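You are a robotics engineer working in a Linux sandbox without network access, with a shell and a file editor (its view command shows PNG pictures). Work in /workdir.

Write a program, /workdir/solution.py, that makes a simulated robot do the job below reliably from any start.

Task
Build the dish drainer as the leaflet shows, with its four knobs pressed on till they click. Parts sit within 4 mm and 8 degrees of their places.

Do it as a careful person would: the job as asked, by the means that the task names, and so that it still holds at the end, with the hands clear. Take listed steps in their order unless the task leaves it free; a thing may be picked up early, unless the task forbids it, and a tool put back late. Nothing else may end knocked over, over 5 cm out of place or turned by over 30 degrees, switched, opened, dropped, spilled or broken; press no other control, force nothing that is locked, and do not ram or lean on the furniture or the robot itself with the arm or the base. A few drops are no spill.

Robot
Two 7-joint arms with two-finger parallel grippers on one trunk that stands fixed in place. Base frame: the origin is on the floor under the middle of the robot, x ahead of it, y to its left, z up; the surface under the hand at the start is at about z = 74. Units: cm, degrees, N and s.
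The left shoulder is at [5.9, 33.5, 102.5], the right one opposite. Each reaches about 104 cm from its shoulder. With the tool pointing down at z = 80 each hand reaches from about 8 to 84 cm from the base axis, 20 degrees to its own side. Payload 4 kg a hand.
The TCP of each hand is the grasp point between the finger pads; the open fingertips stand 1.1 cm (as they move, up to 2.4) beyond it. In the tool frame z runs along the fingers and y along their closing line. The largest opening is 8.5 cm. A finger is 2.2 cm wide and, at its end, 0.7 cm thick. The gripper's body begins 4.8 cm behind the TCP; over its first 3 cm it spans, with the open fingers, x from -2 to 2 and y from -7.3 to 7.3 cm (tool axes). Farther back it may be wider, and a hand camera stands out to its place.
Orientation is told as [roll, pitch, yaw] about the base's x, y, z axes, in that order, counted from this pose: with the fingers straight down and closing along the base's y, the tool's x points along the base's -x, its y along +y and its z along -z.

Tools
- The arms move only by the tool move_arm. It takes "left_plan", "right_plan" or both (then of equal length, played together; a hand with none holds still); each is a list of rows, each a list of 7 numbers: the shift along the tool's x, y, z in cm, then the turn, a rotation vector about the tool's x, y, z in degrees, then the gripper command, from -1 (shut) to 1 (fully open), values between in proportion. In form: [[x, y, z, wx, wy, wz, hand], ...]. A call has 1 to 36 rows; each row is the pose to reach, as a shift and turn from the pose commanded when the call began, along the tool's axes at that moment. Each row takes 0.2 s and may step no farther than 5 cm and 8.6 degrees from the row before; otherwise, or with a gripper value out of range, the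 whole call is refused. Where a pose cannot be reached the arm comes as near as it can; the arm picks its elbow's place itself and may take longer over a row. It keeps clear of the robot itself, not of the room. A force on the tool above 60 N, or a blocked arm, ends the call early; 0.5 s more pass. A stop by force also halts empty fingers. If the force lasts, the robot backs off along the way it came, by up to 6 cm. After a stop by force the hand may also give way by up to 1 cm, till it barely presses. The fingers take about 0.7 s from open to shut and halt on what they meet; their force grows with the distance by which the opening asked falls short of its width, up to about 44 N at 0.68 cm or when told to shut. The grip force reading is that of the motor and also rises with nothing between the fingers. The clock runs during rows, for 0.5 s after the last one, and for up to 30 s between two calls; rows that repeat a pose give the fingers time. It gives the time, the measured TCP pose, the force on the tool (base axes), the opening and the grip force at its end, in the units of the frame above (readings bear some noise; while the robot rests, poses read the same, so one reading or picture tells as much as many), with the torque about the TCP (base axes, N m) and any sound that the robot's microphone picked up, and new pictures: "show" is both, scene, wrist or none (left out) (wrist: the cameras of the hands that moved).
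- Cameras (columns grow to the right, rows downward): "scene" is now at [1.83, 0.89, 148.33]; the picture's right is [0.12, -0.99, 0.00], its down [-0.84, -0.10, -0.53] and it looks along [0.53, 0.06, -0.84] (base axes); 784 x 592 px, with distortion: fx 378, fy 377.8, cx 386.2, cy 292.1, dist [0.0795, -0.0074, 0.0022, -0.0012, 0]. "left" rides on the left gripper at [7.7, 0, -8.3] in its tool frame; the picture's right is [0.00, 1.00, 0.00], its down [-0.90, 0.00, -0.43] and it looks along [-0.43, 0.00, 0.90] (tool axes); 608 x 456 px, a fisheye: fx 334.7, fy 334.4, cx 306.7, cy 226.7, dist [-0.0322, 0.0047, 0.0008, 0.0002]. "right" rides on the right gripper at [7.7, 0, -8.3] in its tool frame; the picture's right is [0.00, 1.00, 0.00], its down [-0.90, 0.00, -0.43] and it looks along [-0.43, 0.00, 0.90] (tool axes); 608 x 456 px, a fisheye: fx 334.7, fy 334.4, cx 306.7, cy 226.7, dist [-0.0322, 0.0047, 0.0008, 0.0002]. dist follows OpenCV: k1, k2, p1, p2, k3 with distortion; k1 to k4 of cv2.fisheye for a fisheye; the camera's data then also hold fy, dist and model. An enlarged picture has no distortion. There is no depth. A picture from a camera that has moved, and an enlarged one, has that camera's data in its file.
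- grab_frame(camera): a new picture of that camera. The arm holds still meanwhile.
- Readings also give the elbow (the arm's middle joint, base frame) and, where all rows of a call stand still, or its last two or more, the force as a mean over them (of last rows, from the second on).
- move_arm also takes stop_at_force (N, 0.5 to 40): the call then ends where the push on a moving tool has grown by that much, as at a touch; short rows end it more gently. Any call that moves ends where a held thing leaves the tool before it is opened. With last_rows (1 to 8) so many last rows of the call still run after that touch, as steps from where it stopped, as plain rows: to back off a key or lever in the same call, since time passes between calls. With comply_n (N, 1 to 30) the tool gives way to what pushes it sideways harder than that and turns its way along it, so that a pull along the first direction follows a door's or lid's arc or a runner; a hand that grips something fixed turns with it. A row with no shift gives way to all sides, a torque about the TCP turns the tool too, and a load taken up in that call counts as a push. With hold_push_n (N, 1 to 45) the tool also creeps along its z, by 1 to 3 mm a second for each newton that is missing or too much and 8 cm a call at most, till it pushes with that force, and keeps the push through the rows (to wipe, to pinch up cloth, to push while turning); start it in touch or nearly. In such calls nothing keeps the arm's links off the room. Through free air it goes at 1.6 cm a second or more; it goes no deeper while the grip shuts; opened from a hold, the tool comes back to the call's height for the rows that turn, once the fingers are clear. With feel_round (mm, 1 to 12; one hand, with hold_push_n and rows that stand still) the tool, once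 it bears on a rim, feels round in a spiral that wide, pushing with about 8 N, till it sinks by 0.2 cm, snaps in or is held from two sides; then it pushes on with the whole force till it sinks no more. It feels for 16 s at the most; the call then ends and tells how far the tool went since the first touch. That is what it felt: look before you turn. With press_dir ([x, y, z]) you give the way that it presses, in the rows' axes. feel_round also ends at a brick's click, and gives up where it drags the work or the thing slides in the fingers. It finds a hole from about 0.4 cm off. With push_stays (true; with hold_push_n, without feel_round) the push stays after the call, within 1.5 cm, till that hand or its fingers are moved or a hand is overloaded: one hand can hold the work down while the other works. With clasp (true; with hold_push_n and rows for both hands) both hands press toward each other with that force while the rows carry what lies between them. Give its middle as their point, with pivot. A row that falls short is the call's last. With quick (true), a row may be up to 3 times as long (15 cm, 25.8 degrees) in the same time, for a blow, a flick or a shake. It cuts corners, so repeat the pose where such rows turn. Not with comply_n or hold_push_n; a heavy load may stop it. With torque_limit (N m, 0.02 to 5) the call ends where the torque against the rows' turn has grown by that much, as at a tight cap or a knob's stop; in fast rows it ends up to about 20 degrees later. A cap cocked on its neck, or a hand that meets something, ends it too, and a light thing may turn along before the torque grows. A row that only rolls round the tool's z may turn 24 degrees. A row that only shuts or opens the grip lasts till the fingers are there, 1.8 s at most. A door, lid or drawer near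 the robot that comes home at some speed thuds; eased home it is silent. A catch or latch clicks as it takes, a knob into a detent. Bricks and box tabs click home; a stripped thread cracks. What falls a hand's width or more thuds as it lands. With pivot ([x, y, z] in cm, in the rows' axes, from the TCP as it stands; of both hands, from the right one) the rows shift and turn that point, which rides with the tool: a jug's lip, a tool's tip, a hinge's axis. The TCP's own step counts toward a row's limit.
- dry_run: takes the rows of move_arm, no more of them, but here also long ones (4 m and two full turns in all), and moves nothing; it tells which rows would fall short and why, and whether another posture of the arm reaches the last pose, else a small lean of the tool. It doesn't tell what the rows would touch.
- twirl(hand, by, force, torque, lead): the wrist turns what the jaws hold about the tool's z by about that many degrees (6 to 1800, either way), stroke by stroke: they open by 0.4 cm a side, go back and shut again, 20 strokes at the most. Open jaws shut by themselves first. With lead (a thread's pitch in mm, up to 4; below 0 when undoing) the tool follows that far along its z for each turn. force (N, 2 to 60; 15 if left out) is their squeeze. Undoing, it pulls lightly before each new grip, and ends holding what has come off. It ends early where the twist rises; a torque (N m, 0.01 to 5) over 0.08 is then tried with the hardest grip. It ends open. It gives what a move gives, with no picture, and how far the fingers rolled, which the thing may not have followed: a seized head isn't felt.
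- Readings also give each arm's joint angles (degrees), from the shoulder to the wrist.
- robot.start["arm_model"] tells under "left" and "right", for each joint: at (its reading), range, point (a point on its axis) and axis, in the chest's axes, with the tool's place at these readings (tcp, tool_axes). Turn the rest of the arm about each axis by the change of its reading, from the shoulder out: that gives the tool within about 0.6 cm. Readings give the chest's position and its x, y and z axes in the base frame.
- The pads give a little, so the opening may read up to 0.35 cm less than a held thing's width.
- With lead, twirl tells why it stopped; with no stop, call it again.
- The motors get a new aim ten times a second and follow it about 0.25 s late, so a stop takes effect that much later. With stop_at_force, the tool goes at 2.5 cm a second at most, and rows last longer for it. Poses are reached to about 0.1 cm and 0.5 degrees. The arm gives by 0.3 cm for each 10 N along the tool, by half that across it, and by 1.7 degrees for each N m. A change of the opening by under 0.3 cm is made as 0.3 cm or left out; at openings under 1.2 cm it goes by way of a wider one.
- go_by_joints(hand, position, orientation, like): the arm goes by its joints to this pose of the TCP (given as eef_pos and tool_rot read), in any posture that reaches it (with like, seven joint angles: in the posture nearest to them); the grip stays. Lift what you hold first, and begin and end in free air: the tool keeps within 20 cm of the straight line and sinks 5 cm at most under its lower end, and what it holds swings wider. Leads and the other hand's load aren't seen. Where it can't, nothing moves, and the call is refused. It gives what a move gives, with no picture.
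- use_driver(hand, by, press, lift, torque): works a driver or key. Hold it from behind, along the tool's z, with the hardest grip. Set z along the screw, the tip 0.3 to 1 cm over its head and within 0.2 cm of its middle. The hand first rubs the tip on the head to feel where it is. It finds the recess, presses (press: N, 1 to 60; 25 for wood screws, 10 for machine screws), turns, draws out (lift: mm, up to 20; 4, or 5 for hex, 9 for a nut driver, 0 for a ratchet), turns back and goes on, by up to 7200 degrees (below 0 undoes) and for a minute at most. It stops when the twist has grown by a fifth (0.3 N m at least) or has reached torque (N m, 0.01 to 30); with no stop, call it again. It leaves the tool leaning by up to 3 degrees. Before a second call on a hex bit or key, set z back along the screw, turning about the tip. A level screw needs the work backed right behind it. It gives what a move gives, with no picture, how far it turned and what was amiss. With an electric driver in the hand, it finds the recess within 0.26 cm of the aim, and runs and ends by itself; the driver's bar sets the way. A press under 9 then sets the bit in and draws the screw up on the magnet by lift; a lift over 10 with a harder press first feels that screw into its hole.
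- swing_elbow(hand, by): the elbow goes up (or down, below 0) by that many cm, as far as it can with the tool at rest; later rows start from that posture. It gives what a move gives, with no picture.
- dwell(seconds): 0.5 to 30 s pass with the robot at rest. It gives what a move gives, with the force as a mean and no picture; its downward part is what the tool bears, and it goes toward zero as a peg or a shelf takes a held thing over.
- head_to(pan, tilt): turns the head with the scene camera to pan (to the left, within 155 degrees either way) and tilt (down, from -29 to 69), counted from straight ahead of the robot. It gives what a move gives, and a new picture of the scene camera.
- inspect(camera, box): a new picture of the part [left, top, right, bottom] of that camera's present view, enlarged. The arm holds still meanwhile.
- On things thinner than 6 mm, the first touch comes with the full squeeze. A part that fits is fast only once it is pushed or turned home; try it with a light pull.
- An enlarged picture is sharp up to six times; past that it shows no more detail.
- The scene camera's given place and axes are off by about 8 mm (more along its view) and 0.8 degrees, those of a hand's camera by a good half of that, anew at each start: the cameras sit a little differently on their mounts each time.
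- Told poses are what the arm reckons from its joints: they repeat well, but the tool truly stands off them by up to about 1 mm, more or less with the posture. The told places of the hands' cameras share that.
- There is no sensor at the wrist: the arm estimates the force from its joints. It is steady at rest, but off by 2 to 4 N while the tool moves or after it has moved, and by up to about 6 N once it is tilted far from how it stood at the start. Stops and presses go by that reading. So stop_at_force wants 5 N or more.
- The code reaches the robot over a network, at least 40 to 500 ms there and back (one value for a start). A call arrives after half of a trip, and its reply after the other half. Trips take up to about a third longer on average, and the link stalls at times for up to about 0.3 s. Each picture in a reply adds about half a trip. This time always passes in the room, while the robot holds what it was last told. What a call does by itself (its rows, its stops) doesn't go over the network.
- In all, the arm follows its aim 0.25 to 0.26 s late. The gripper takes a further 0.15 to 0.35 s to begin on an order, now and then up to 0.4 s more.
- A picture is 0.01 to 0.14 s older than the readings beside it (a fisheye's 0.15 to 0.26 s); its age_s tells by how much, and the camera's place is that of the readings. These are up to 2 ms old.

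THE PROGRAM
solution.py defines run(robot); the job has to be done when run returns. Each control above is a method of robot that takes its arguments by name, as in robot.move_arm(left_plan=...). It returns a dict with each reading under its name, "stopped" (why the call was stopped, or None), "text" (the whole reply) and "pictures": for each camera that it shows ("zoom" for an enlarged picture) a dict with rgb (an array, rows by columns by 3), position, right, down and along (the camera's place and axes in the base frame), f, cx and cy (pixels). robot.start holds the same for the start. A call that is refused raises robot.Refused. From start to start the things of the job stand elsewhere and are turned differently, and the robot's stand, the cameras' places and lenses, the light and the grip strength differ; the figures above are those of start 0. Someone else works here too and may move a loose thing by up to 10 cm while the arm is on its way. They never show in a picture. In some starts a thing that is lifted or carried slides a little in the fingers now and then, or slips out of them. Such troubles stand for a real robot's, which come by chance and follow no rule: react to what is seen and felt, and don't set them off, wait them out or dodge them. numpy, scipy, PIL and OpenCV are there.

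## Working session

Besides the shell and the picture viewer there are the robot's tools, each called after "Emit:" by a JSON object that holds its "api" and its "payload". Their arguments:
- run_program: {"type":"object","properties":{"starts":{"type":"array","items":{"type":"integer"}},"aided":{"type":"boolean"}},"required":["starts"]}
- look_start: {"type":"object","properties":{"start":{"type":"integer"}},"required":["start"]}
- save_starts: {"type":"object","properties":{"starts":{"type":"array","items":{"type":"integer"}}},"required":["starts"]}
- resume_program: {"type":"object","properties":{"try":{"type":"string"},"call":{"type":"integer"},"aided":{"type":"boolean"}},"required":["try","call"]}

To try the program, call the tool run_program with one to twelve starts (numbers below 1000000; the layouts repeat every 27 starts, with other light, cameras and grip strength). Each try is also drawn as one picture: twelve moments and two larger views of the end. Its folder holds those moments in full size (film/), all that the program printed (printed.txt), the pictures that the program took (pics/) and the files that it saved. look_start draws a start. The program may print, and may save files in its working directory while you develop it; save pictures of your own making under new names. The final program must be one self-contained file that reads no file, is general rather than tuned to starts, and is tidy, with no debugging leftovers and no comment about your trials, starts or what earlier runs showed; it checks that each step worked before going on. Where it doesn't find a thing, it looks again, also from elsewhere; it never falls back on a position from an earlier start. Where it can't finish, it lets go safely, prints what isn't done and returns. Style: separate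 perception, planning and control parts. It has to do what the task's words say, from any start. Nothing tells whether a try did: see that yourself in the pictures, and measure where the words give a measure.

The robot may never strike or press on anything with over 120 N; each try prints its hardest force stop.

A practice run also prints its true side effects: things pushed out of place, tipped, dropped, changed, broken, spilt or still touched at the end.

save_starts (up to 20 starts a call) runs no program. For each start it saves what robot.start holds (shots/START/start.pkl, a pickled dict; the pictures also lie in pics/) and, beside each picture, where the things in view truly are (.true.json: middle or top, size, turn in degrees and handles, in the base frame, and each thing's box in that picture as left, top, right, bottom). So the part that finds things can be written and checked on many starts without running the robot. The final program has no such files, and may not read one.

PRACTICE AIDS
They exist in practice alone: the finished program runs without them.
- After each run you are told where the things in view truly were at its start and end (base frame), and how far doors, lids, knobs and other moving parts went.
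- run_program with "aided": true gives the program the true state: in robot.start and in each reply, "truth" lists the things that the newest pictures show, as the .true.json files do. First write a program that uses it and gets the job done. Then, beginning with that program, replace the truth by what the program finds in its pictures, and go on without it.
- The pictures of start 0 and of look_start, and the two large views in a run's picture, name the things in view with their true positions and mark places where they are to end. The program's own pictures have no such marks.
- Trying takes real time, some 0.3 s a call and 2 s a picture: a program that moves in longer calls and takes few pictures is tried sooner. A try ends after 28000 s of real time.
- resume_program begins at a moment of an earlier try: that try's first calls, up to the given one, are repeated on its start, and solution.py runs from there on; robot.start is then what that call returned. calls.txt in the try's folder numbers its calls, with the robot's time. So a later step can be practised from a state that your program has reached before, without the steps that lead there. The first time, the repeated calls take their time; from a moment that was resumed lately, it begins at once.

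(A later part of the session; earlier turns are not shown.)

```bash
cd /workdir && cat src/00_head.py src/10_geometry.py src/20_models.py src/25_scene.py
```

```text
"""Builds the dish drainer of the leaflet: hoops, cups, posts, rails, knobs.

The file has five parts:
  geometry    frames and simple solids
  models      what the things look like, where they belong, how they can be held
  perception  finding and measuring things in pictures
  planning    choosing arms, grips, stops on the way and paths
  control     moving the arms, and the job itself

Lengths are in cm, angles in degrees, poses are 4 x 4 matrices in the base frame.
"""
import collections
import contextlib
import copy
import dataclasses
import functools
import itertools
from dataclasses import dataclass

import cv2
import numpy as np
from scipy import fft, optimize
from scipy.spatial.transform import Rotation
# ======================================================================================
# Geometry
# ======================================================================================

X, Y, Z = np.eye(3)


def unit(vectors):
    vectors = np.asarray(vectors, float)
    return vectors / np.maximum(np.linalg.norm(vectors, axis=-1, keepdims=True), 1e-12)


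def dot(a, b):
    return (a * b).sum(-1)


def angle(a, b):
    return np.degrees(np.arccos(np.clip(dot(unit(a), unit(b)), -1, 1)))


def frame(position=(0, 0, 0), axes=None):
    pose = np.eye(4)
    pose[:3, 3] = position
    if axes is not None:
        pose[:3, :3] = axes
    return pose


def shift(x, y, z):
    return frame((x, y, z))


def rotation(vector):
    return Rotation.from_rotvec(vector, degrees=True).as_matrix()


def rotation_vector(axes):
    return Rotation.from_matrix(axes).as_rotvec(degrees=True)


def turn(axis, degrees):
    return frame(axes=rotation(np.asarray(axis, float) * degrees))


def swing(start, end):
    """The rotation vector of the least turn that takes one direction to another."""
    axis = np.cross(start, end)
    if np.linalg.norm(axis) < 1e-9:
        axis = np.cross(start, X if abs(start[0]) < 0.9 else Y)
    return unit(axis) * angle(start, end)


def inverse(pose):
    return frame(-pose[:3, 3] @ pose[:3, :3], pose[:3, :3].T)


def moved(pose, points):
    return np.asarray(points, float) @ pose[:3, :3].T + pose[:3, 3]


def raised(pose, by):
    return shift(0, 0, by) @ pose


def difference(a, b):
    """The distance and the angle between two poses."""
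    return (np.linalg.norm(a[:3, 3] - b[:3, 3]),
            np.linalg.norm(rotation_vector(a[:3, :3].T @ b[:3, :3])))


def spaced(low, high, spacing):
    """The middles of equal pieces, about so long, of an interval."""
    count = max(1, int(round((high - low) / spacing)))
    return low + (np.arange(count) + 0.5) * (high - low) / count


def ring(radius, spacing):
    """Horizontal unit vectors toward points so far apart on a circle."""
    turns = spaced(0, 2 * np.pi, min(spacing / radius, 0.4))
    return np.stack([np.cos(turns), np.sin(turns), 0 * turns], -1)


class Solids:
    """A set of boxes and cylinders, to test distances and lines of sight against."""

    def __init__(self, poses=(), halves=(), rounds=()):
        self.poses = np.array(poses, float).reshape(-1, 4, 4)
        self.halves = np.array(halves, float).reshape(-1, 3)
        self.rounds = np.array(rounds, bool)

    @classmethod
    def box(cls, pose, size):
        return cls([pose], [np.array(size) / 2], [False])

    @classmethod
    def rod(cls, start, end, radius):
        along = np.subtract(end, start)
        pose = frame(np.add(start, end) / 2, rotation(swing(Z, along)))
        return cls([pose], [(radius, radius, np.linalg.norm(along) / 2)], [True])

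    def __add__(self, other):
        return Solids(np.concatenate([self.poses, other.poses]),
                      np.concatenate([self.halves, other.halves]),
                      np.concatenate([self.rounds, other.rounds]))

    def at(self, pose):
        return Solids(pose @ self.poses, self.halves, self.rounds)

    def _only(self, chosen):
        return Solids(self.poses[chosen], self.halves[chosen], self.rounds[chosen])

    def _local(self, points):
        return (points[None] - self.poses[:, None, :3, 3]) @ self.poses[:, :3, :3]

    def _distances(self, points):
        local = np.abs(self._local(points))
        local[self.rounds, :, 0] = np.hypot(local[self.rounds, :, 0], local[self.rounds, :, 1])
        local[self.rounds, :, 1] = 0
        outside = local - self.halves[:, None]
        return np.linalg.norm(np.maximum(outside, 0), axis=-1) + np.minimum(outside.max(-1), 0)

    def distance(self, points, limit=5.0):
        """Each point's distance from the nearest solid, up to a limit; negative inside."""
        middle = points.mean(0)
        spread = np.linalg.norm(points - middle, axis=1).max()
        near = self._only(self._distances(middle[None])[:, 0] < spread + limit)
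        return near._distances(points).min(0, initial=limit)

    def hide(self, eye, points, slack=0.03):
        """Whether each point is hidden from the eye."""
        middle = points.mean(0)
        spread = np.linalg.norm(points - middle, axis=1).max()
        sight = np.linspace(middle, eye, 40)
        near = self._only(self._distances(sight).min(1) < spread + np.linalg.norm(eye - middle) / 70)
        start = near._local(points)
        way = near._local(eye[None]) - start + 1e-9
        halves = near.halves[:, None] - slack
        first, second = (-halves - start) / way, (halves - start) / way
        enter = np.maximum(np.minimum(first, second).max(-1), 0)
        leave = np.minimum(np.maximum(first, second).min(-1), 1)
        a, b = dot(way[..., :2], way[..., :2]), dot(way[..., :2], start[..., :2])
        root = np.sqrt(np.maximum(b * b - a * (dot(start[..., :2], start[..., :2]) - halves[..., 0] ** 2), 0))
        enter = np.where(near.rounds[:, None], np.maximum(enter, (-b - root) / a), enter)
        leave = np.where(near.rounds[:, None], np.minimum(leave, (-b + root) / a), leave)
        return (enter < leave).any(0)

    def skin(self, spacing):
        """Points about so far apart on the surfaces."""
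        found = []
        for pose, half, is_round in zip(self.poses, self.halves, self.rounds):
            steps = [np.linspace(-h, h, int(np.ceil(2 * h / spacing)) + 1) for h in half]
            if is_round:
                points = [r * half[0] + z * Z for r in ring(half[0], 1.2 * spacing)[::1 + (half[0] < spacing)]
                          for z in steps[2]] + [half[2] * Z, -half[2] * Z]
            else:
                points = np.array(list(itertools.product(*steps)))
                points = points[np.isclose(np.abs(points), half).any(1)]
            found.append(moved(pose, points))
        return np.concatenate(found)
# ======================================================================================
# Models
# ======================================================================================

# What tells a thing from its surroundings at an edge: (shade, sign of the step into the thing).
LIGHT, DARK, GREEN, RED, WARM, ANY, NONE = (0, 1), (0, -1), (1, 1), (1, -1), (2, 1), (3, 1), (3, 0)


@dataclass
class Outline:
    """Points on edges, with the edge's direction, the way out of the thing, and their cues."""
    points: np.ndarray
    along: np.ndarray
    outward: np.ndarray
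    cues: np.ndarray

    def only(self, chosen):
        return Outline(self.points[chosen], self.along[chosen], self.outward[chosen], self.cues[chosen])


class Shape:
    """A kind of thing, as solids and as the edges that a camera sees of it."""

    def __init__(self, name, spacing=0.25):
        self.name, self.spacing = name, spacing
        self.solids = Solids()
        self._creases = np.zeros((0, 13))  # point, two face normals, cue as contour, cue as fold
        self._sides = np.zeros((0, 9))     # point on an axis, the axis, radius, cue

    def _crease(self, points, face, other_face, contour, fold):
        columns = [np.broadcast_to(c, (len(points), np.shape(c)[-1]))
                   for c in (points, face, other_face, contour, fold)]
        self._creases = np.vstack([self._creases, np.hstack(columns)])

    def line(self, start, end, face, other_face, contour, fold=None):
        start, end = np.array(start, float), np.array(end, float)
        steps = spaced(0, np.linalg.norm(end - start), self.spacing)[:, None]
        self._crease(start + steps * unit(end - start), face, other_face, contour, fold or contour)
        return self

    def rim(self, centre, radius, contour, fold=None, face=Z, hole=False, spacing=None):
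        outward = ring(radius, spacing or self.spacing)
        self._crease(centre + radius * outward, face, -outward if hole else outward, contour, fold or contour)
        return self

    def rod(self, start, end, radius, cue):
        start, end = np.array(start, float), np.array(end, float)
        self.solids += Solids.rod(start, end, radius)
        axis = unit(end - start)
        sides = [[*(start + step * axis), *axis, radius, *cue]
                 for step in spaced(0, np.linalg.norm(end - start), self.spacing)]
        self._sides = np.vstack([self._sides, sides])
        return self

    def chamfer(self, top, radius):
        """The flat face at the chamfered top of a rod."""
        self.solids += Solids.rod((0, 0, top - 0.2), (0, 0, top), radius)
        return self

    def socket(self, x, y, foot, top, inner, outer, cue):
        self.solids += Solids.rod((x, y, foot), (x, y, top), outer)
        return (self.rim((x, y, top), inner, LIGHT, hole=True, spacing=0.3)
                .rim((x, y, top), outer, cue, spacing=0.3))

    def block(self, centre, size, contour, fold=NONE):
        self.solids += Solids.box(frame(centre), size)
        reach = np.diag(size) / 2
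        for axis, a, b in itertools.product(range(3), (-1, 1), (-1, 1)):
            first, second = a * reach[axis - 1], b * reach[axis - 2]
            middle = centre + first + second
            self.line(middle - reach[axis], middle + reach[axis], unit(first), unit(second), contour, fold)
        return self

    def skin(self):
        return self.solids.skin(0.8)

    def middle(self):
        return (self.skin.min(0) + self.skin.max(0)) / 2

    def radius(self):
        return np.linalg.norm(self.skin - self.middle, axis=1).max()

    def gap(self, pose, other):
        """How far the thing at one pose stands out of the same thing at another."""
        return self.solids.distance(moved(inverse(other) @ pose, self.skin), 99.0).max()

    def outline(self, pose, eye):
        """The edges that face the eye when the thing is at this pose."""
        eye = moved(inverse(pose), eye)
        points, face, other, contour, fold = np.split(self._creases, [3, 6, 9, 11], axis=1)
        sight = unit(eye - points)
        front, other_front = dot(sight, face)[:, None] > 0.08, dot(sight, other)[:, None] > 0.08
        cues = np.where(front & other_front, fold, contour) * np.where(front | other_front, 1, (1, 0))
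        pieces = [(points, np.cross(face, other), np.where(front, other, face), cues)]
        points, axis, radius, cues = np.split(self._sides, [3, 6, 7], axis=1)
        across = eye - points - dot(eye - points, axis)[:, None] * axis
        lean = np.minimum(radius / np.linalg.norm(across, axis=1, keepdims=True), 1)
        for side in (-1, 1):
            normal = lean * unit(across) + side * np.sqrt(1 - lean ** 2) * np.cross(axis, unit(across))
            pieces.append((points + radius * normal, axis, normal, cues * np.where(lean < 0.7, 1, (1, 0))))
        points, along, outward, cues = (np.vstack(column) for column in zip(*pieces))
        axes = pose[:3, :3].T
        return Outline(moved(pose, points), along @ axes, outward @ axes, cues.astype(int)).only(cues[:, 1] != 0)


# The board: x runs along it toward the rings, the origin lies on the table under its middle.
PLATE_TOP = 1.6
HOOP_SPAN = 4.8
HOOP_ROW = [1.0 - 3.2 * i for i in range(5)]
RINGS = [(8.3, 3.6), (8.3, -3.6)]
CORNERS = [(x, y) for y in (9.2, -9.2) for x in (-13.8, 13.8)]
TRAY_TOP = 1.2
HOOP_COLLARS = [(-6.0, 4.5 * i) for i in range(-2, 3)]
POST_COLLARS = [(7.0 * (i - 1.5), 8.6) for i in range(4)]
RAIL_RESTS = [(0, -3.9), (0, -9.7)]
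BATTEN_TOP = 2.0
POST_SHOULDER, POST_LENGTH, RAIL_THICKNESS, RAIL_HOLE = 7.8, 10.0, 1.0, 13.8
HOOP_BAR, CUP_HEIGHT, KNOB_HEIGHT = 7.55, 8.5, 1.8
LEAFLET_LEAN = 28


def board_shape():
    shape = Shape("board", 0.8).block((0, 0, PLATE_TOP - 0.6), (31, 22, 1.2), NONE)
    for x, y in CORNERS:
        shape.socket(x, y, PLATE_TOP, 3.68, 0.82, 1.26, LIGHT)
    for x, y in itertools.product(HOOP_ROW, (-HOOP_SPAN, HOOP_SPAN)):
        shape.socket(x, y, PLATE_TOP, 2.86, 0.53, 0.935, LIGHT)
    for x, y in RINGS:
        shape.socket(x, y, PLATE_TOP, 2.46, 2.855, 3.235, LIGHT)
    return shape


def hoop_tray_shape():
    shape = Shape("hoop tray", 0.6).block((0, 0, TRAY_TOP / 2), (27.7, 24.7, TRAY_TOP), WARM)
    for (x, y), side in itertools.product(HOOP_COLLARS, (-HOOP_SPAN, HOOP_SPAN)):
        shape.socket(x + side, y, TRAY_TOP, 2.4, 0.67, 1.0, NONE)
    return shape


def post_tray_shape():
    shape = Shape("post tray", 0.6).block((0, 0, TRAY_TOP / 2), (31.6, 24.5, TRAY_TOP), WARM)
    for x, y in POST_COLLARS:
        shape.socket(x, y, TRAY_TOP, 2.7, 1.0, 1.35, NONE)
    for x in (-9, 9):
        shape.block((x, -6.65, (TRAY_TOP + BATTEN_TOP) / 2), (1.0, 9.9, BATTEN_TOP - TRAY_TOP), NONE)
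    return shape


def leaflet_shape():
    """An A3 sheet with its ruled lines; the origin is the middle of its lower edge."""
    shape, sheet = Shape("leaflet", 0.6), turn(Y, LEAFLET_LEAN)
    shape.solids += Solids.box(sheet @ shift(0.3, 0, 14.85), (0.5, 42, 29.7))
    lines = [((0, y, 0.7), (0, y, 26.7)) for y in range(-20, 21, 10)]
    lines += [((0, -20, z), (0, 20, z)) for z in (0.7, 13.7, 26.7)]
    lines += [((0, y, 0), (0, y, 29.7)) for y in (-21, 21)] + [((0, -21, z), (0, 21, z)) for z in (0, 29.7)]
    for start, end in moved(sheet, lines):
        shape.line(start, end, -sheet[:3, 0], np.cross(sheet[:3, 0], unit(end - start)), ANY)
    return shape


def hoop_shape():
    shape, bend = Shape("hoop"), 2.2
    corner = [(HOOP_SPAN - bend * (1 - np.cos(a)), 0, HOOP_BAR - bend * (1 - np.sin(a)))
              for a in np.linspace(0, np.pi / 2, 5)]
    half = [(HOOP_SPAN, 0, 0)] + corner
    line = half + [(-x, y, z) for x, y, z in reversed(half)]
    for start, end in zip(line, line[1:]):
        shape.rod(start, end, 0.5, ANY)
    return shape


def cup_shape():
    return (Shape("cup", 0.3).rod((0, 0, 0), (0, 0, CUP_HEIGHT), 2.8, GREEN)
            .rim((0, 0, 0.1), 2.78, GREEN, NONE, face=-Z).rim((0, 0, CUP_HEIGHT), 2.78, GREEN, NONE)
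            .rim((0, 0, CUP_HEIGHT), 2.5, LIGHT, hole=True))


def post_shape():
    return (Shape("post", 0.2).rod((0, 0, 0), (0, 0, POST_SHOULDER), 0.8, ANY)
            .rod((0, 0, POST_SHOULDER), (0, 0, POST_LENGTH - 0.2), 0.5, ANY)
            .rim((0, 0, 0), 0.8, ANY, face=-Z).rim((0, 0, POST_SHOULDER), 0.8, ANY)
            .rim((0, 0, POST_LENGTH - 0.2), 0.5, ANY)
            .chamfer(POST_LENGTH, 0.31).rim((0, 0, POST_LENGTH), 0.31, NONE, ANY))


def rail_shape():
    shape = Shape("rail", 0.4).block((0, 0, RAIL_THICKNESS / 2), (30.6, 2.4, RAIL_THICKNESS), RED)
    for x, (z, face) in itertools.product((-RAIL_HOLE, RAIL_HOLE), ((0, -Z), (RAIL_THICKNESS, Z))):
        shape.rim((x, 0, z), 0.57, ANY, face=face, hole=True, spacing=0.15)
    return shape


def knob_shape():
    return (Shape("knob", 0.15).rod((0, 0, 0), (0, 0, KNOB_HEIGHT - 0.15), 1.1, GREEN)
            .rim((0, 0, 0), 1.08, GREEN, NONE, face=-Z).rim((0, 0, KNOB_HEIGHT - 0.15), 1.1, GREEN, NONE)
            .rim((0, 0, 0), 0.55, LIGHT, face=-Z, hole=True, spacing=0.1).chamfer(KNOB_HEIGHT, 0.95))


TABLE = Shape("table", 100).block((0, 0, -2), (300, 300, 4), NONE)
BOARD, HOOP_TRAY, POST_TRAY, LEAFLET = board_shape(), hoop_tray_shape(), post_tray_shape(), leaflet_shape()
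HOOP, CUP, POST, RAIL, KNOB = hoop_shape(), cup_shape(), post_shape(), rail_shape(), knob_shape()


def fingertip_reach(opening):
    """How far the fingertips stand beyond the TCP."""
    return 2.4 - 5.7 * (1 - np.cos(np.arcsin(opening / 11.4 - 0.103)))


def hand_solids(opening):
    """The pads, the fingers' links and the rest of the hand, in the tool frame."""
    tip, inner = fingertip_reach(opening), opening / 2
    pads, links = Solids(), Solids.box(shift(0, 0, -6.5), (4.0, 8.0, 3.4))
    for side in (-1, 1):
        pads += Solids.box(shift(0, side * (inner + 0.4), tip - 1.875), (2.2, 0.8, 3.75))
        back = [(inner + 0.4, tip - 0.7), (inner + 0.95, tip - 2.3), (inner + 1.1, tip - 3.8),
                (inner + 2.5, tip - 4.9), (5.5 + 0.15 * opening, -6.2), (5.0 + 0.15 * opening, -9.0)]
        for start, end in zip(back, back[1:]):
            along = np.array([0, side * (end[0] - start[0]), end[1] - start[1]])
            middle = (0, side * start[0], start[1]) + along / 2
            links += Solids.box(frame(middle, rotation(swing(-Z, along))),
                                (2.2 if start[1] > tip - 1 else 2.7, 1.0, np.linalg.norm(along)))
        links += Solids.box(shift(0, side * (inner + 1.3), tip - 5.6), (3.9, 2.6, 3.4))
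    body = (Solids.rod((0, 0, -7.8), (0, 0, -14), 4.3) + Solids.rod((0, 0, -14), (0, 0, -34), 4.8)
            + Solids.box(shift(4.5, 0, -17.5), (8.5, 9.6, 4.0)) + Solids.box(shift(5, 0, -12.5), (4, 3, 4)))
    camera = Solids.box(shift(8.3, 0, -9.9) @ turn(Y, -25.5), (4.2, 4.4, 3.0))
    return pads, links, body, camera
@dataclass(eq=False)
class Body:
    """A thing in the room."""
    shape: Shape
    pose: np.ndarray

    @property
    def solids(self):
        return self.shape.solids.at(self.pose)

    @property
    def skin(self):
        return moved(self.pose, self.shape.skin)

    @property
    def middle(self):
        return moved(self.pose, self.shape.middle)


@dataclass(eq=False)
class Place:
    """Where a part can stand on a holder, how deep it sinks in there, and the posts' places under it."""
    shape: Shape
    holder: Body
    offset: np.ndarray
    depth: float = 0.0
    pins: tuple = ()

    @property
    def pose(self):
        return self.holder.pose @ self.offset

    def miss(self, pose):
        """How far the middle of a part at this pose is from its place, and how far it is turned."""
        relative = inverse(self.pose) @ pose
        turned = angle(relative[:3, 2], Z)
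        if self.shape not in ROUND:
            turned = max(turned, min(angle(relative[:3, 0], side * X) for side in (-1, 1)))
        return np.linalg.norm(moved(relative, self.shape.middle) - self.shape.middle), turned


@dataclass(eq=False)
class Part(Body):
    place: Place = None     # the socket, collar or pin that holds it
    examined: bool = False  # seen from near by, so that its pose can be trusted
    clicked: bool = False


ROUND = (CUP, POST, KNOB)
STEPS = (HOOP, CUP, POST, RAIL, KNOB)  # in the leaflet's order


def seats_on(board):
    """The places of the finished drainer."""
    posts = [Place(POST, board, shift(x, y, PLATE_TOP), 2.2) for x, y in CORNERS]
    shoulder = PLATE_TOP + POST_SHOULDER
    return ([Place(HOOP, board, shift(x, 0, PLATE_TOP) @ turn(Z, 90), 1.4) for x in HOOP_ROW]
            + [Place(CUP, board, shift(x, y, PLATE_TOP), 1.0) for x, y in RINGS]
            + posts
            + [Place(RAIL, board, shift(0, CORNERS[i][1], shoulder), 2.2, tuple(posts[i:i + 2])) for i in (0, 2)]
            + [Place(KNOB, board, raised(post.offset, POST_SHOULDER + RAIL_THICKNESS), 1.2, (post,))
               for post in posts])


def rests_on(tray):
    """The places in which a tray holds parts ready."""
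    if tray.shape is HOOP_TRAY:
        return [Place(HOOP, tray, shift(x, y, TRAY_TOP), 1.2) for x, y in HOOP_COLLARS]
    return ([Place(POST, tray, shift(x, y, TRAY_TOP), 1.5) for x, y in POST_COLLARS]
            + [Place(RAIL, tray, shift(x, y, BATTEN_TOP)) for x, y in RAIL_RESTS])


class Scene:
    """What the robot knows of the room."""

    def __init__(self, table_height):
        self.table = Body(TABLE, shift(0, 0, table_height))
        self.board, self.leaflet, self.trays = None, None, []
        self.seats, self.rests, self.parts = [], [], []
        self.bare_spots = []  # points of the table, each with the radius of bare table round it

    @property
    def level(self):
        return self.table.pose[2, 3]

    @property
    def decks(self):
        return [body for body in (self.table, self.board, *self.trays) if body]

    def solids(self, *without):
        bodies = [*self.decks, self.leaflet, *self.parts]
        return sum((body.solids for body in bodies if body and body not in without), Solids())

    def obstacles(self, *without):
        """The solids, and the wall that the leaflet may be leaning on."""
        solids = self.solids(*without)
        if self.leaflet:
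            solids += Solids.box(shift(19, 0, 50) @ frame(self.leaflet.pose[:3, 3]), (10, 300, 100))
        return solids

    def deck_under(self, point):
        """The highest flat surface under a point: its body, and its height."""
        tops = []
        for body in self.decks:
            plate, half = body.solids.poses[0], body.solids.halves[0]
            if (np.abs(moved(inverse(plate), (*point[:2], plate[2, 3]))) <= half).all():
                tops.append((body, plate[2, 3] + half[2]))
        return max(tops, key=lambda top: top[1], default=(self.table, self.level))

    def floor(self, point):
        return self.deck_under(point)[1]

    def settle(self, part, pose):
        """Notes a part's measured pose, and the place that it is in, if any."""
        def holds(place):
            distance, degrees = place.miss(pose)
            return distance < (0.9 if place.shape is KNOB else 0.6) and degrees < 8

        free = [place for place in self.seats + self.rests
                if place.shape is part.shape and self.occupant(place) in (None, part)]
        part.pose, part.place, part.examined = pose, next(filter(holds, free), None), True

    def move_board(self, pose):
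        motion = pose @ inverse(self.board.pose)
        for body in [self.board] + [part for part in self.parts if part.place in self.seats]:
            body.pose = motion @ body.pose

    def occupant(self, place):
        return next((part for part in self.parts if part.place is place), None)

    def of_shape(self, shape):
        return [part for part in self.parts if part.shape is shape]

    def missing(self, shape):
        return sum(seat.shape is shape for seat in self.seats) - len(self.of_shape(shape))

    def unfinished(self):
        parts = [self.occupant(seat) for seat in self.seats]
        return [seat for seat, part in zip(self.seats, parts) if not part or (part.shape is KNOB and not part.clicked)]
```

```bash
cd /workdir && cat src/30_vision.py src/40_finding.py
```

```text
# ======================================================================================
# Perception: fitting models to pictures
# ======================================================================================

EDGE_STEP = 0.07  # a step of the log intensity that counts as a clear edge


def sample(image, pixels, interpolation=cv2.INTER_LINEAR):
    pixels = pixels.astype(np.float32)
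    return cv2.remap(image, pixels[..., 0], pixels[..., 1], interpolation, borderMode=cv2.BORDER_REPLICATE)


def edge_fields(shades, blur):
    """Edge directions as complex numbers below 1: one field for each shade, and one for any edge."""
    smooth = cv2.GaussianBlur(shades, (0, 0), blur)
    scale = np.hypot(blur, 1.0) * np.sqrt(2 * np.pi) / 8
    steps = cv2.Sobel(smooth, -1, 1, 0, scale=scale) + 1j * cv2.Sobel(smooth, -1, 0, 1, scale=scale)
    power = np.abs(steps) ** 2
    unsigned = (steps ** 2).sum(-1) / (power.sum(-1) + EDGE_STEP ** 2)
    return np.dstack([steps / np.sqrt(power + EDGE_STEP ** 2), unsigned]).astype(np.complex64)


def edge_weights(normals, cues):
    """What the edge fields are multiplied with to score edges of these outward normals."""
    normals = normals[..., 0] - 1j * normals[..., 1]
    return np.where(cues[:, 0] == ANY[0], normals ** 2, -cues[:, 1] * normals)


class View:
    """An undistorted picture, the pose of its camera, and the solids of the robot in front of it."""

    def __init__(self, picture, pose, robot_solids=Solids(), white=0.0):
        self.pose, self.robot_solids = pose, robot_solids
        self.doubt = 0.1  # how far the camera may be from this pose
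        self.focal = picture["f"]
        self.centre = np.array([picture["cx"], picture["cy"]], float)
        self.size = np.array(picture["rgb"].shape[1::-1])
        red, green, blue = np.log(picture["rgb"].astype(np.float32) + 12).transpose(2, 0, 1)
        self.shades = np.dstack([(red + green + blue) / 3, green - red, (red - blue) / 2]) - np.float32(white)
        self.smooth = cv2.GaussianBlur(self.shades, (0, 0), 0.9)

    @property
    def eye(self):
        return self.pose[:3, 3]

    def local(self, points):
        return (points - self.eye) @ self.pose[:3, :3]

    def project(self, points):
        local = self.local(points)
        return local[..., :2] / np.maximum(local[..., 2:], 0.1) * self.focal + self.centre

    def rays(self, pixels):
        flat = (np.asarray(pixels, float) - self.centre) / self.focal
        return np.concatenate([flat, np.ones_like(flat[..., :1])], -1) @ self.pose[:3, :3].T

    def on_level(self, rays, height):
        return self.eye + rays * ((height - self.eye[2]) / np.minimum(rays[..., 2], -1e-3))[..., None]

    def scale(self, points):
        """Pixels per cm at these points."""
        return self.focal / np.maximum(self.local(points)[..., 2], 0.1)

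    def contains(self, points, border=4):
        pixels = self.project(points)
        return ((pixels > border) & (pixels < self.size - 1 - border)).all(-1)

    def visible(self, shape, pose, others):
        """The part of a thing's outline that this picture shows."""
        outline = shape.outline(pose, self.eye)
        outline = outline.only(self.contains(outline.points))
        if len(outline.points):
            outline = outline.only(~(others + shape.solids.at(pose)).hide(self.eye, outline.points))
        if len(outline.points):
            outline = outline.only(~self.robot_solids.hide(self.eye, outline.points, slack=-0.02))
        return outline

    def normals(self, outline):
        """The outward normals of an outline in the picture."""
        pixels = self.project(outline.points)
        along = unit(self.project(outline.points + 0.01 * outline.along) - pixels)
        normals = along[:, ::-1] * (1, -1)
        outward = self.project(outline.points + 0.01 * outline.outward) - pixels
        return normals * np.where(dot(normals, outward) < 0, -1, 1)[:, None]

    def edges_near(self, outline, reach):
        """For each point of an outline, the nearby edge: its pixel, normal and clearness (0 to 1)."""
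        pixels, normals = self.project(outline.points), self.normals(outline)
        window = np.maximum(reach * self.scale(outline.points), 1.5)[:, None]
        offsets = np.arange(-np.ceil(window.max()) - 2, np.ceil(window.max()) + 2.1, 0.5)
        across = pixels[:, None] + offsets[:, None] * normals[:, None]
        along = (normals[:, ::-1] * (1, -1))[:, None]
        profile = np.mean([sample(self.smooth, across + k * along) for k in (-2, 0, 2)], 0)
        steps = 1.7 * (profile[:, :-4] - profile[:, 4:])
        steps = np.dstack([steps, np.linalg.norm(steps, axis=-1)])
        rows, offsets = np.arange(len(pixels)), offsets[3:-3]
        steps = steps[rows, :, outline.cues[:, 0]] * outline.cues[:, 1:]
        before, here, after = steps[:, :-2], steps[:, 1:-1], steps[:, 2:]
        clearness = np.where((here >= before) & (here > after) & (here > 0) & (np.abs(offsets) <= window),
                             here ** 2 / (here ** 2 + EDGE_STEP ** 2), 0)
        best = np.argmax(clearness * np.abs(here) ** 0.5 * np.exp(-(offsets / window) ** 2), 1)
        before, here, after = before[rows, best], here[rows, best], after[rows, best]
        offset = offsets[best] + 0.25 * np.clip((before - after) / np.minimum(before - 2 * here + after, -1e-9), -1, 1)
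        return pixels + offset[:, None] * normals, normals, clearness[rows, best]


class Unknown:
    """A small rigid motion about a frame, with the standard deviations expected of it."""

    def __init__(self, about, shifts, turns):
        self.about = about
        self.spread = np.concatenate([np.broadcast_to(shifts, 3), np.broadcast_to(turns, 3)]).astype(float)
        self.value = np.zeros(6)  # in standard deviations

    @property
    def motion(self):
        step = self.value * self.spread
        return self.about @ frame(step[:3], rotation(step[3:])) @ inverse(self.about)

    def slopes(self, points, directions):
        """How far points move along these directions for one standard deviation of each freedom."""
        now = self.motion @ self.about
        turning = np.cross(points - now[:3, 3], directions)
        return np.hstack([directions @ self.about[:3, :3], np.radians(turning @ now[:3, :3])]) * self.spread


class Guess(Unknown):
    """A thing whose pose is roughly known."""

    def __init__(self, shape, pose, shifts, turns, about=None):
        super().__init__(frame(pose[:3, 3]) if about is None else about, shifts, turns)
        self.shape, self.start = shape, pose

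    @property
    def pose(self):
        return self.motion @ self.start


def others_than(guess, guesses, solids):
    return sum((g.shape.solids.at(g.pose) for g in guesses if g is not guess), solids)


def fit(guesses, views, solids, reaches=(0.2, 0.1, 0.05), camera_errors=None):
    """Moves the guesses till their outlines lie on the pictures' edges.

    camera_errors lists for each view the unknown motions of its camera, which are found too.
    """
    camera_errors = camera_errors or [[] for _ in views]
    unknowns = list(dict.fromkeys([*guesses, *itertools.chain(*camera_errors)]))
    column = {unknown: slice(6 * i, 6 * i + 6) for i, unknown in enumerate(unknowns)}
    told = [view.pose for view in views]

    def place_cameras():
        for view, pose, errors in zip(views, told, camera_errors):
            view.pose = np.linalg.multi_dot([pose, np.eye(4), *(error.motion for error in errors)])

    place_cameras()
    for reach in reaches:
        matches = []
        for (view, errors), guess in itertools.product(zip(views, camera_errors), guesses):
            outline = view.visible(guess.shape, guess.pose, others_than(guess, guesses, solids))
            if len(outline.points):
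                own = moved(inverse(guess.pose), outline.points)
                matches.append((view, errors, guess, own, *view.edges_near(outline, reach)))
        for _ in range(4):
            values = np.concatenate([unknown.value for unknown in unknowns])
            information, pull = np.eye(len(values)), -values
            for view, errors, guess, own, pixels, normals, clearness in matches:
                points = moved(guess.pose, own)
                local = view.local(points)
                planes = np.c_[normals, -dot(normals, pixels - view.centre) / view.focal]
                misses = dot(planes, local)
                slopes = np.zeros((len(own), len(values)))
                slopes[:, column[guess]] = guess.slopes(points, planes @ view.pose[:3, :3].T)
                for error in errors:
                    slopes[:, column[error]] = -error.slopes(local, planes)
                noise = np.hypot(0.02, 0.5 / view.scale(points))
                weights = clearness / (2 * noise) ** 2 / (1 + (misses / np.maximum(noise, reach / 3)) ** 2)
                information += slopes.T @ (slopes * weights[:, None])
                pull -= slopes.T @ (weights * misses)
            step = np.linalg.solve(information, pull)
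            for unknown in unknowns:
                unknown.value = unknown.value + step[column[unknown]]
            place_cameras()


def scan(guess, views, solids, blurs=(0.2, 0.1, 0.05), count=1500):
    """Tries many poses within a guess's spread, and moves it to the one that shows best."""
    random = np.random.default_rng(0)
    spread = np.ones(6)
    for blur in blurs:
        steps = random.standard_normal((count, 6)) * spread * random.uniform(0.3, 1.3, (count, 1))
        steps[0] = 0
        scores, total = np.zeros(count), 0
        for view in views:
            outline = view.visible(guess.shape, guess.pose, solids)
            outline = outline.only(slice(None, None, 1 + len(outline.points) // 200))
            if len(outline.points) == 0:
                continue
            motions = np.stack([guess.slopes(outline.points, np.tile(axis, (len(outline.points), 1)))
                                for axis in (X, Y, Z)], -1)
            shrink = min(1.0, 1.5 / (blur * view.scale(outline.points).mean()))
            small = cv2.resize(view.shades, None, fx=shrink, fy=shrink, interpolation=cv2.INTER_AREA)
            fields = np.pad(edge_fields(small, max(0.7, shrink * blur * view.scale(outline.points).mean())),
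                            ((1, 1), (1, 1), (0, 0)))
            pixels = view.project(outline.points + np.tensordot(steps, motions, (1, 1)))
            cells = np.clip(np.round((pixels + 0.5) * shrink + 0.5), 0, np.array(fields.shape[1::-1]) - 1).astype(int)
            found = fields[cells[..., 1], cells[..., 0], outline.cues[:, 0]]
            scores += (found * edge_weights(view.normals(outline), outline.cues)).real.sum(1)
            total += len(outline.points)
        scores = scores / max(total, 1) - 0.006 * ((guess.value + steps) ** 2).sum(1)
        order = np.argsort(-scores)
        guess.value = guess.value + steps[order[0]]
        spread = np.clip(np.sqrt(((steps[order[:20]] - steps[order[0]]) ** 2).mean(0)), spread / 4, spread)


def edge_scores(shape, pose, views, solids):
    """For each visible point of a thing's outline, how clearly its edge shows there (-1 to 1)."""
    scores = []
    for view in views:
        outline = view.visible(shape, pose, solids)
        if len(outline.points):
            blur = float(np.clip(0.05 * view.scale(outline.points).mean(), 0.8, 2.5))
            pixels = np.round(view.project(outline.points)).astype(int)
            low = np.maximum(pixels.min(0) - 8, 0)
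            crop = view.shades[low[1]:pixels[:, 1].max() + 9, low[0]:pixels[:, 0].max() + 9]
            found = edge_fields(crop, blur)[pixels[:, 1] - low[1], pixels[:, 0] - low[0], outline.cues[:, 0]]
            scores.extend((found * edge_weights(view.normals(outline), outline.cues)).real)
    return np.array(scores)


def support(shape, pose, views, solids):
    """How well the pictures bear out a thing at this pose: about 0 if not at all, up to 1."""
    scores = edge_scores(shape, pose, views, solids)
    return scores.sum() / max(len(scores), 20)


@dataclass
class Sighting:
    """A pose that was fitted to pictures."""
    pose: np.ndarray
    support: float
    evidence: float  # against other poses: each edge that shows adds to it, each missing one takes away
    seen: float      # how much of the outline was in view, as a share of what one free view shows

    @classmethod
    def of(cls, shape, pose, views, solids):
        scores = edge_scores(shape, pose, views, solids)
        return cls(pose, scores.sum() / max(len(scores), 20), (scores - 0.35).sum(),
                   len(scores) / len(shape.outline(pose, views[0].eye).points))


def measure(guesses, views, solids):
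    """Fits things of which the first is the least well known, and gives a sighting of each."""
    views = [copy.copy(view) for view in views]
    scan(guesses[0], views, others_than(guesses[0], guesses, solids))
    fit(guesses, views, solids, camera_errors=[[Unknown(np.eye(4), view.doubt, 0.04)] for view in views])
    return [Sighting.of(guess.shape, guess.pose, views, others_than(guess, guesses, solids)) for guess in guesses]


def refine(shape, pose, views, solids, shifts, turns, axes=None):
    """The sighting near this pose that fits the pictures best."""
    return measure([Guess(shape, pose, shifts, turns, frame(moved(pose, shape.middle), axes))], views, solids)[0]


class TopView:
    """A picture redrawn as a map of one level."""

    def __init__(self, view, centre, reach, cell):
        self.view, self.centre, self.cell = view, np.array(centre, float), cell
        self.sizes = np.array([fft.next_fast_len(int(2 * r / cell)) for r in np.broadcast_to(reach, 2)])
        x, y = np.meshgrid(*[(np.arange(n) - n // 2) * cell for n in self.sizes])
        self.points = self.centre + np.dstack([x, y, 0 * x])
        self.inside = view.contains(self.points)
        blur = max(0.3, 0.4 * cell * np.median(view.scale(self.points)))
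        self.shades = sample(cv2.GaussianBlur(view.shades, (0, 0), blur), view.project(self.points))

    def uncovered(self, solids, margin):
        """The cells that show neither these solids nor the robot."""
        free = self.inside.copy()
        for row, column in itertools.product(*[range(0, n, 40) for n in free.shape]):
            tile = np.s_[row:row + 40, column:column + 40]
            if free[tile].any():
                points = self.points[tile].reshape(-1, 3)
                covered = (solids.hide(self.view.eye, points, -margin)
                           | self.view.robot_solids.hide(self.view.eye, points, -1.0))
                free[tile] &= ~covered.reshape(free[tile].shape)
        return free

    def read(self, cells, points):
        """The values of a map at the cells that show these points."""
        flat = self.view.on_level(points - self.view.eye, self.centre[2]) - self.centre
        return sample(cells.astype(np.float32), flat[..., :2] / self.cell + self.sizes // 2)


def search(shape, poses, view, reach, count, cell=0.25, keep=None):
    """Slides each of these poses of a thing over the table, and gives the best few that differ.

    keep tells for points how much the edges that are seen toward them count.
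    """
    middles = np.array([moved(pose, shape.middle) for pose in poses])
    top = TopView(view, middles.mean(0), np.add(reach, 1.3 * shape.radius + 1), cell)
    fields = edge_fields(top.shades, 0.8) * (top.inside * (keep(top.points) if keep else 1))[..., None]
    spectra = fft.fft2(fields.astype(np.complex64), axes=(0, 1))
    allowed = (np.abs(top.points - top.centre)[..., :2] <= reach).all(-1)
    found = []
    for pose in poses:
        outline = shape.outline(pose, view.eye)
        outline = outline.only(~shape.solids.at(pose).hide(view.eye, outline.points))
        flat, ahead, out = (view.on_level(outline.points + 0.01 * step - view.eye, top.centre[2])[:, :2]
                            for step in (0, outline.along, outline.outward))
        normals = unit(ahead - flat)[:, ::-1] * (1, -1)
        weights = edge_weights(normals * np.where(dot(normals, out - flat) < 0, -1, 1)[:, None], outline.cues)
        cells = np.round((top.centre[:2] - flat) / cell).astype(int) % top.sizes
        spectrum = 0
        for shade in np.unique(outline.cues[:, 0]):
            kernel, chosen = np.zeros(allowed.shape, np.complex64), outline.cues[:, 0] == shade
            np.add.at(kernel, (cells[chosen, 1], cells[chosen, 0]), weights[chosen])
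            spectrum = spectrum + fft.fft2(kernel) * spectra[..., shade]
        scores = np.where(allowed, fft.ifft2(spectrum).real - 0.15 * len(weights), -np.inf)
        peak = np.unravel_index(np.argmax(scores), scores.shape)
        found.append((scores[peak], frame(top.points[peak] - top.centre) @ pose))
    best = []
    for _, pose in sorted(found, key=lambda item: -item[0]):
        if len(best) < count and all(shape.gap(pose, other) > 0.2 * shape.radius for other in best):
            best.append(pose)
    return best


def align(views, sightings, guess, error):
    """Moves a guess and a camera's error till the thing lies in each view where it was sighted."""
    points = guess.shape.solids.poses[:, :3, 3]

    def misses(values):
        guess.value, error.value = values[:6], values[6:]
        found = [values]
        for view, sighting in zip(views, sightings):
            seen = moved(view.pose @ inverse(view.pose @ error.motion) @ guess.pose, points)
            found.append(((view.project(seen) - view.project(moved(sighting, points)))
                          / view.scale(seen)[:, None] / 0.1).ravel())
        return np.concatenate(found)

    misses(optimize.least_squares(misses, np.zeros(12), loss="soft_l1").x)
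# ======================================================================================
# Perception: finding the things
# ======================================================================================

def turned_about(pose, yaws):
    return [frame(pose[:3, 3], rotation(yaw * Z) @ pose[:3, :3]) for yaw in yaws]


def find_standing(shape, view, middle, reach, yaws):
    """Sightings of a large thing that stands on the table, the best first."""
    sightings = [refine(shape, pose, [view], Solids(), (0.5, 0.5, 0), (0, 0, 2))
                 for rough in search(shape, turned_about(frame(middle), yaws), view, reach, 3, cell=0.4)
                 for pose in search(shape, turned_about(rough, range(-4, 5)), view, 4, 1)]
    return sorted(sightings, key=lambda sighting: -sighting.support)


def find_leaflet(view, middle, reach):
    best = find_standing(LEAFLET, view, middle, reach, range(-45, 46, 3))[0]
    return Body(LEAFLET, best.pose) if best.support > 0.25 else None


def find_tray(shape, view, middle, reach):
    """A tray, turned the way in which the parts on it show best; or None."""
    def showing(tray):
        parts = [support(rest.shape, rest.pose, [view], tray.solids) for rest in rests_on(tray)]
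        return support(shape, tray.pose, [view], Solids()) + np.mean(parts)

    trays = [Body(shape, pose) for sighting in find_standing(shape, view, middle, reach, range(0, 180, 3))
             for pose in turned_about(sighting.pose, (0, 180)) if sighting.support > 0.4]
    return max(trays, key=showing, default=None)


def sight_board(view, board, solids, reach=5, yaws=range(-4, 5)):
    """Where the board seems to be in a picture whose camera may be off its told pose, or None."""
    sightings = []
    for height in (0, -1.2, 1.2, -2.4, 2.4, -3.6, 3.6):
        rough = search(BOARD, turned_about(raised(board, height), yaws), view, reach, 1)[0]
        sightings.append(refine(BOARD, rough, [view], solids, (0.3, 0.3, 0.6), (0.7, 0.7, 1.5)))
        if sightings[-1].support > 0.8:
            break
    best = max(sightings, key=lambda sighting: sighting.support)
    return best.pose if best.support > 0.5 else None


def calibrate(views, board, solids, board_shifts, board_turn, camera_shifts):
    """The correction of a camera's mount and the board's pose from pictures of the board, or None."""
    sightings = {view: sight_board(view, board, solids) for view in views}
    good = [view for view in views if sightings[view] is not None]
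    if len(good) < 0.6 * len(views):
        return None
    guess, error = Guess(BOARD, board, board_shifts, (0, 0, board_turn)), Unknown(np.eye(4), camera_shifts, 0.8)
    align(good, [sightings[view] for view in good], guess, error)
    fit([guess], views, solids, (0.15, 0.08, 0.05), [[error, Unknown(np.eye(4), 0.03, 0.04)] for _ in views])
    return (error.motion, guess.pose) if support(BOARD, guess.pose, views, solids) > 0.6 else None


def shades_of_board(view, board):
    """What white looks like to a camera."""
    points = moved(board, [(x, y, PLATE_TOP) for x in range(-12, 13) for y in (-7, 0, 7)])
    return np.median(sample(view.smooth, view.project(points[None, view.contains(points)]))[0], axis=0)


def raised_things(scene):
    """The solids of the known things that may hide a part."""
    return sum((body.solids for body in (*scene.parts, scene.leaflet) if body), Solids())


def bare_spots(top, scene):
    """Points of the table, each with the radius of bare table round it."""
    plain = (np.abs(top.shades) < (0.9, 0.07, 0.12)).all(-1) & top.uncovered(raised_things(scene), 0.3)
    radii = cv2.distanceTransform(np.pad(plain, 1).astype(np.uint8), cv2.DIST_L2, 5)[1:-1, 1:-1] * top.cell
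    sparse = np.s_[::round(3 / top.cell), ::round(3 / top.cell)]
    return [(point, radius) for point, radius in zip(top.points[sparse].reshape(-1, 3), radii[sparse].ravel())
            if radius > 3]


def unexplained(shape, top, scene, earlier=None):
    """The cells of a map that may show a part that is not yet known: green ones, or those that have changed."""
    if shape in (CUP, KNOB):
        marked = top.shades[..., 1] > 0.1
    elif earlier is None:
        marked = np.abs(edge_fields(top.shades, 0.8)[..., ANY[0]]) > 0.5
    else:
        change = cv2.GaussianBlur(top.shades - earlier.shades, (0, 0), 0.7)
        marked = np.linalg.norm(change - cv2.GaussianBlur(change, (0, 0), 2.5 / top.cell), axis=-1) > 0.09
    return marked & top.uncovered(raised_things(scene), 0.25)


def likely_spots(shape, top, marked, near, count):
    """Where most cells are marked within a part's size, the nearer to a point the better."""
    size = min(shape.radius, 6.0)
    density = cv2.GaussianBlur(marked.astype(np.float32), (0, 0), 0.5 * size / top.cell)
    density[density < (0.3 if shape is CUP else 0.06)] = 0
    if near is not None:
        density /= 1 + np.linalg.norm(top.points[..., :2] - near[:2], axis=-1) / 10
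    spots = []
    while len(spots) < count and density.any():
        spot = top.points[np.unravel_index(np.argmax(density), density.shape)]
        density[np.linalg.norm(top.points - spot, axis=-1) < 1.4 * size] = 0
        spots.append(spot)
    return spots


def tipped(degrees):
    return [rotation(a * Y) @ Z for a in degrees]


# Which way is up, in a part's own frame, when it rests on something flat and when it leans.
RESTING = {HOOP: [Y, Z], CUP: [Z, X, -Z], POST: [Z, X], RAIL: [Z, Y], KNOB: [Z, X]}
LEANING = {
    HOOP: [rotation(a * Y) @ rotation(b * X) @ Y for b in (18, 36, 54, 72, 90)
           for a in np.linspace(0, 360, int(20 * np.sin(np.radians(b))), endpoint=False)],
    CUP: tipped(range(18, 180, 18)),
    POST: tipped(range(15, 181, 15)),
    RAIL: [rotation(roll * X) @ up for up in tipped((0, 7, 15, 25)) for roll in (-45, 0, 45)],
    KNOB: tipped((30, 60)),
}


def laid_down(shape, up, yaw, point, floor):
    """The pose of a part with its middle over a point and its lowest point on a floor."""
    axes = rotation(yaw * Z) @ rotation(swing(up, Z))
    middle = (*point[:2], floor + (shape.middle @ up - (shape.skin @ up).min()))
    return frame(middle - axes @ shape.middle, axes)


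def locate(shape, ups, views, spot, reach, floor, solids, keep=None):
    """Sightings of a part near a spot with one of these directions up, the best first."""
    step = np.degrees((0.7 if len(ups) <= 3 else 1.3) / max(shape.radius, 2.5))
    poses = [laid_down(shape, up, yaw, spot, floor) for up in ups
             for yaw in ([0] if shape in ROUND and abs(up[2]) > 0.99 else np.arange(0, 360, step))]
    sight = rotation(swing(Z, views[0].eye - spot))
    sightings = [refine(shape, pose, views, solids, (0.35, 0.35, 1.0), min(step, 10), sight)
                 for pose in search(shape, poses, views[0], reach, 6, min(0.25, shape.radius / 10), keep)]
    return sorted(sightings, key=lambda sighting: -sighting.evidence)


def either_way(shape, pose):
    """A pose, and for a round part the one with its ends exchanged."""
    over = frame(shape.middle) @ turn(Y, 180) @ frame(-shape.middle)
    return [pose, pose @ over] if shape in ROUND else [pose]


def come_to_rest(shape, pose, scene):
    """The pose set flat on the surface under the part if it is nearly so, else None."""
    up, middle = pose[2, :3], moved(pose, shape.middle)
    if shape in ROUND:
        ups = [Z, -Z, unit(up * (1, 1, 0))]
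    else:
        ups = [sign * way for way in RESTING[shape] for sign in (1, -1)]
    flat = min(ups, key=lambda way: angle(way, up))
    axes = rotation(swing(pose[:3, :3] @ flat, Z)) @ pose[:3, :3]
    rested = laid_down(shape, flat, 0, middle, scene.floor(middle))
    height = moved(rested, shape.middle)[2]
    if np.radians(angle(flat, up)) * shape.radius > 0.2 or abs(height - middle[2]) > 0.3:
        return None
    return frame((*middle[:2], height) - axes @ shape.middle, axes)
```

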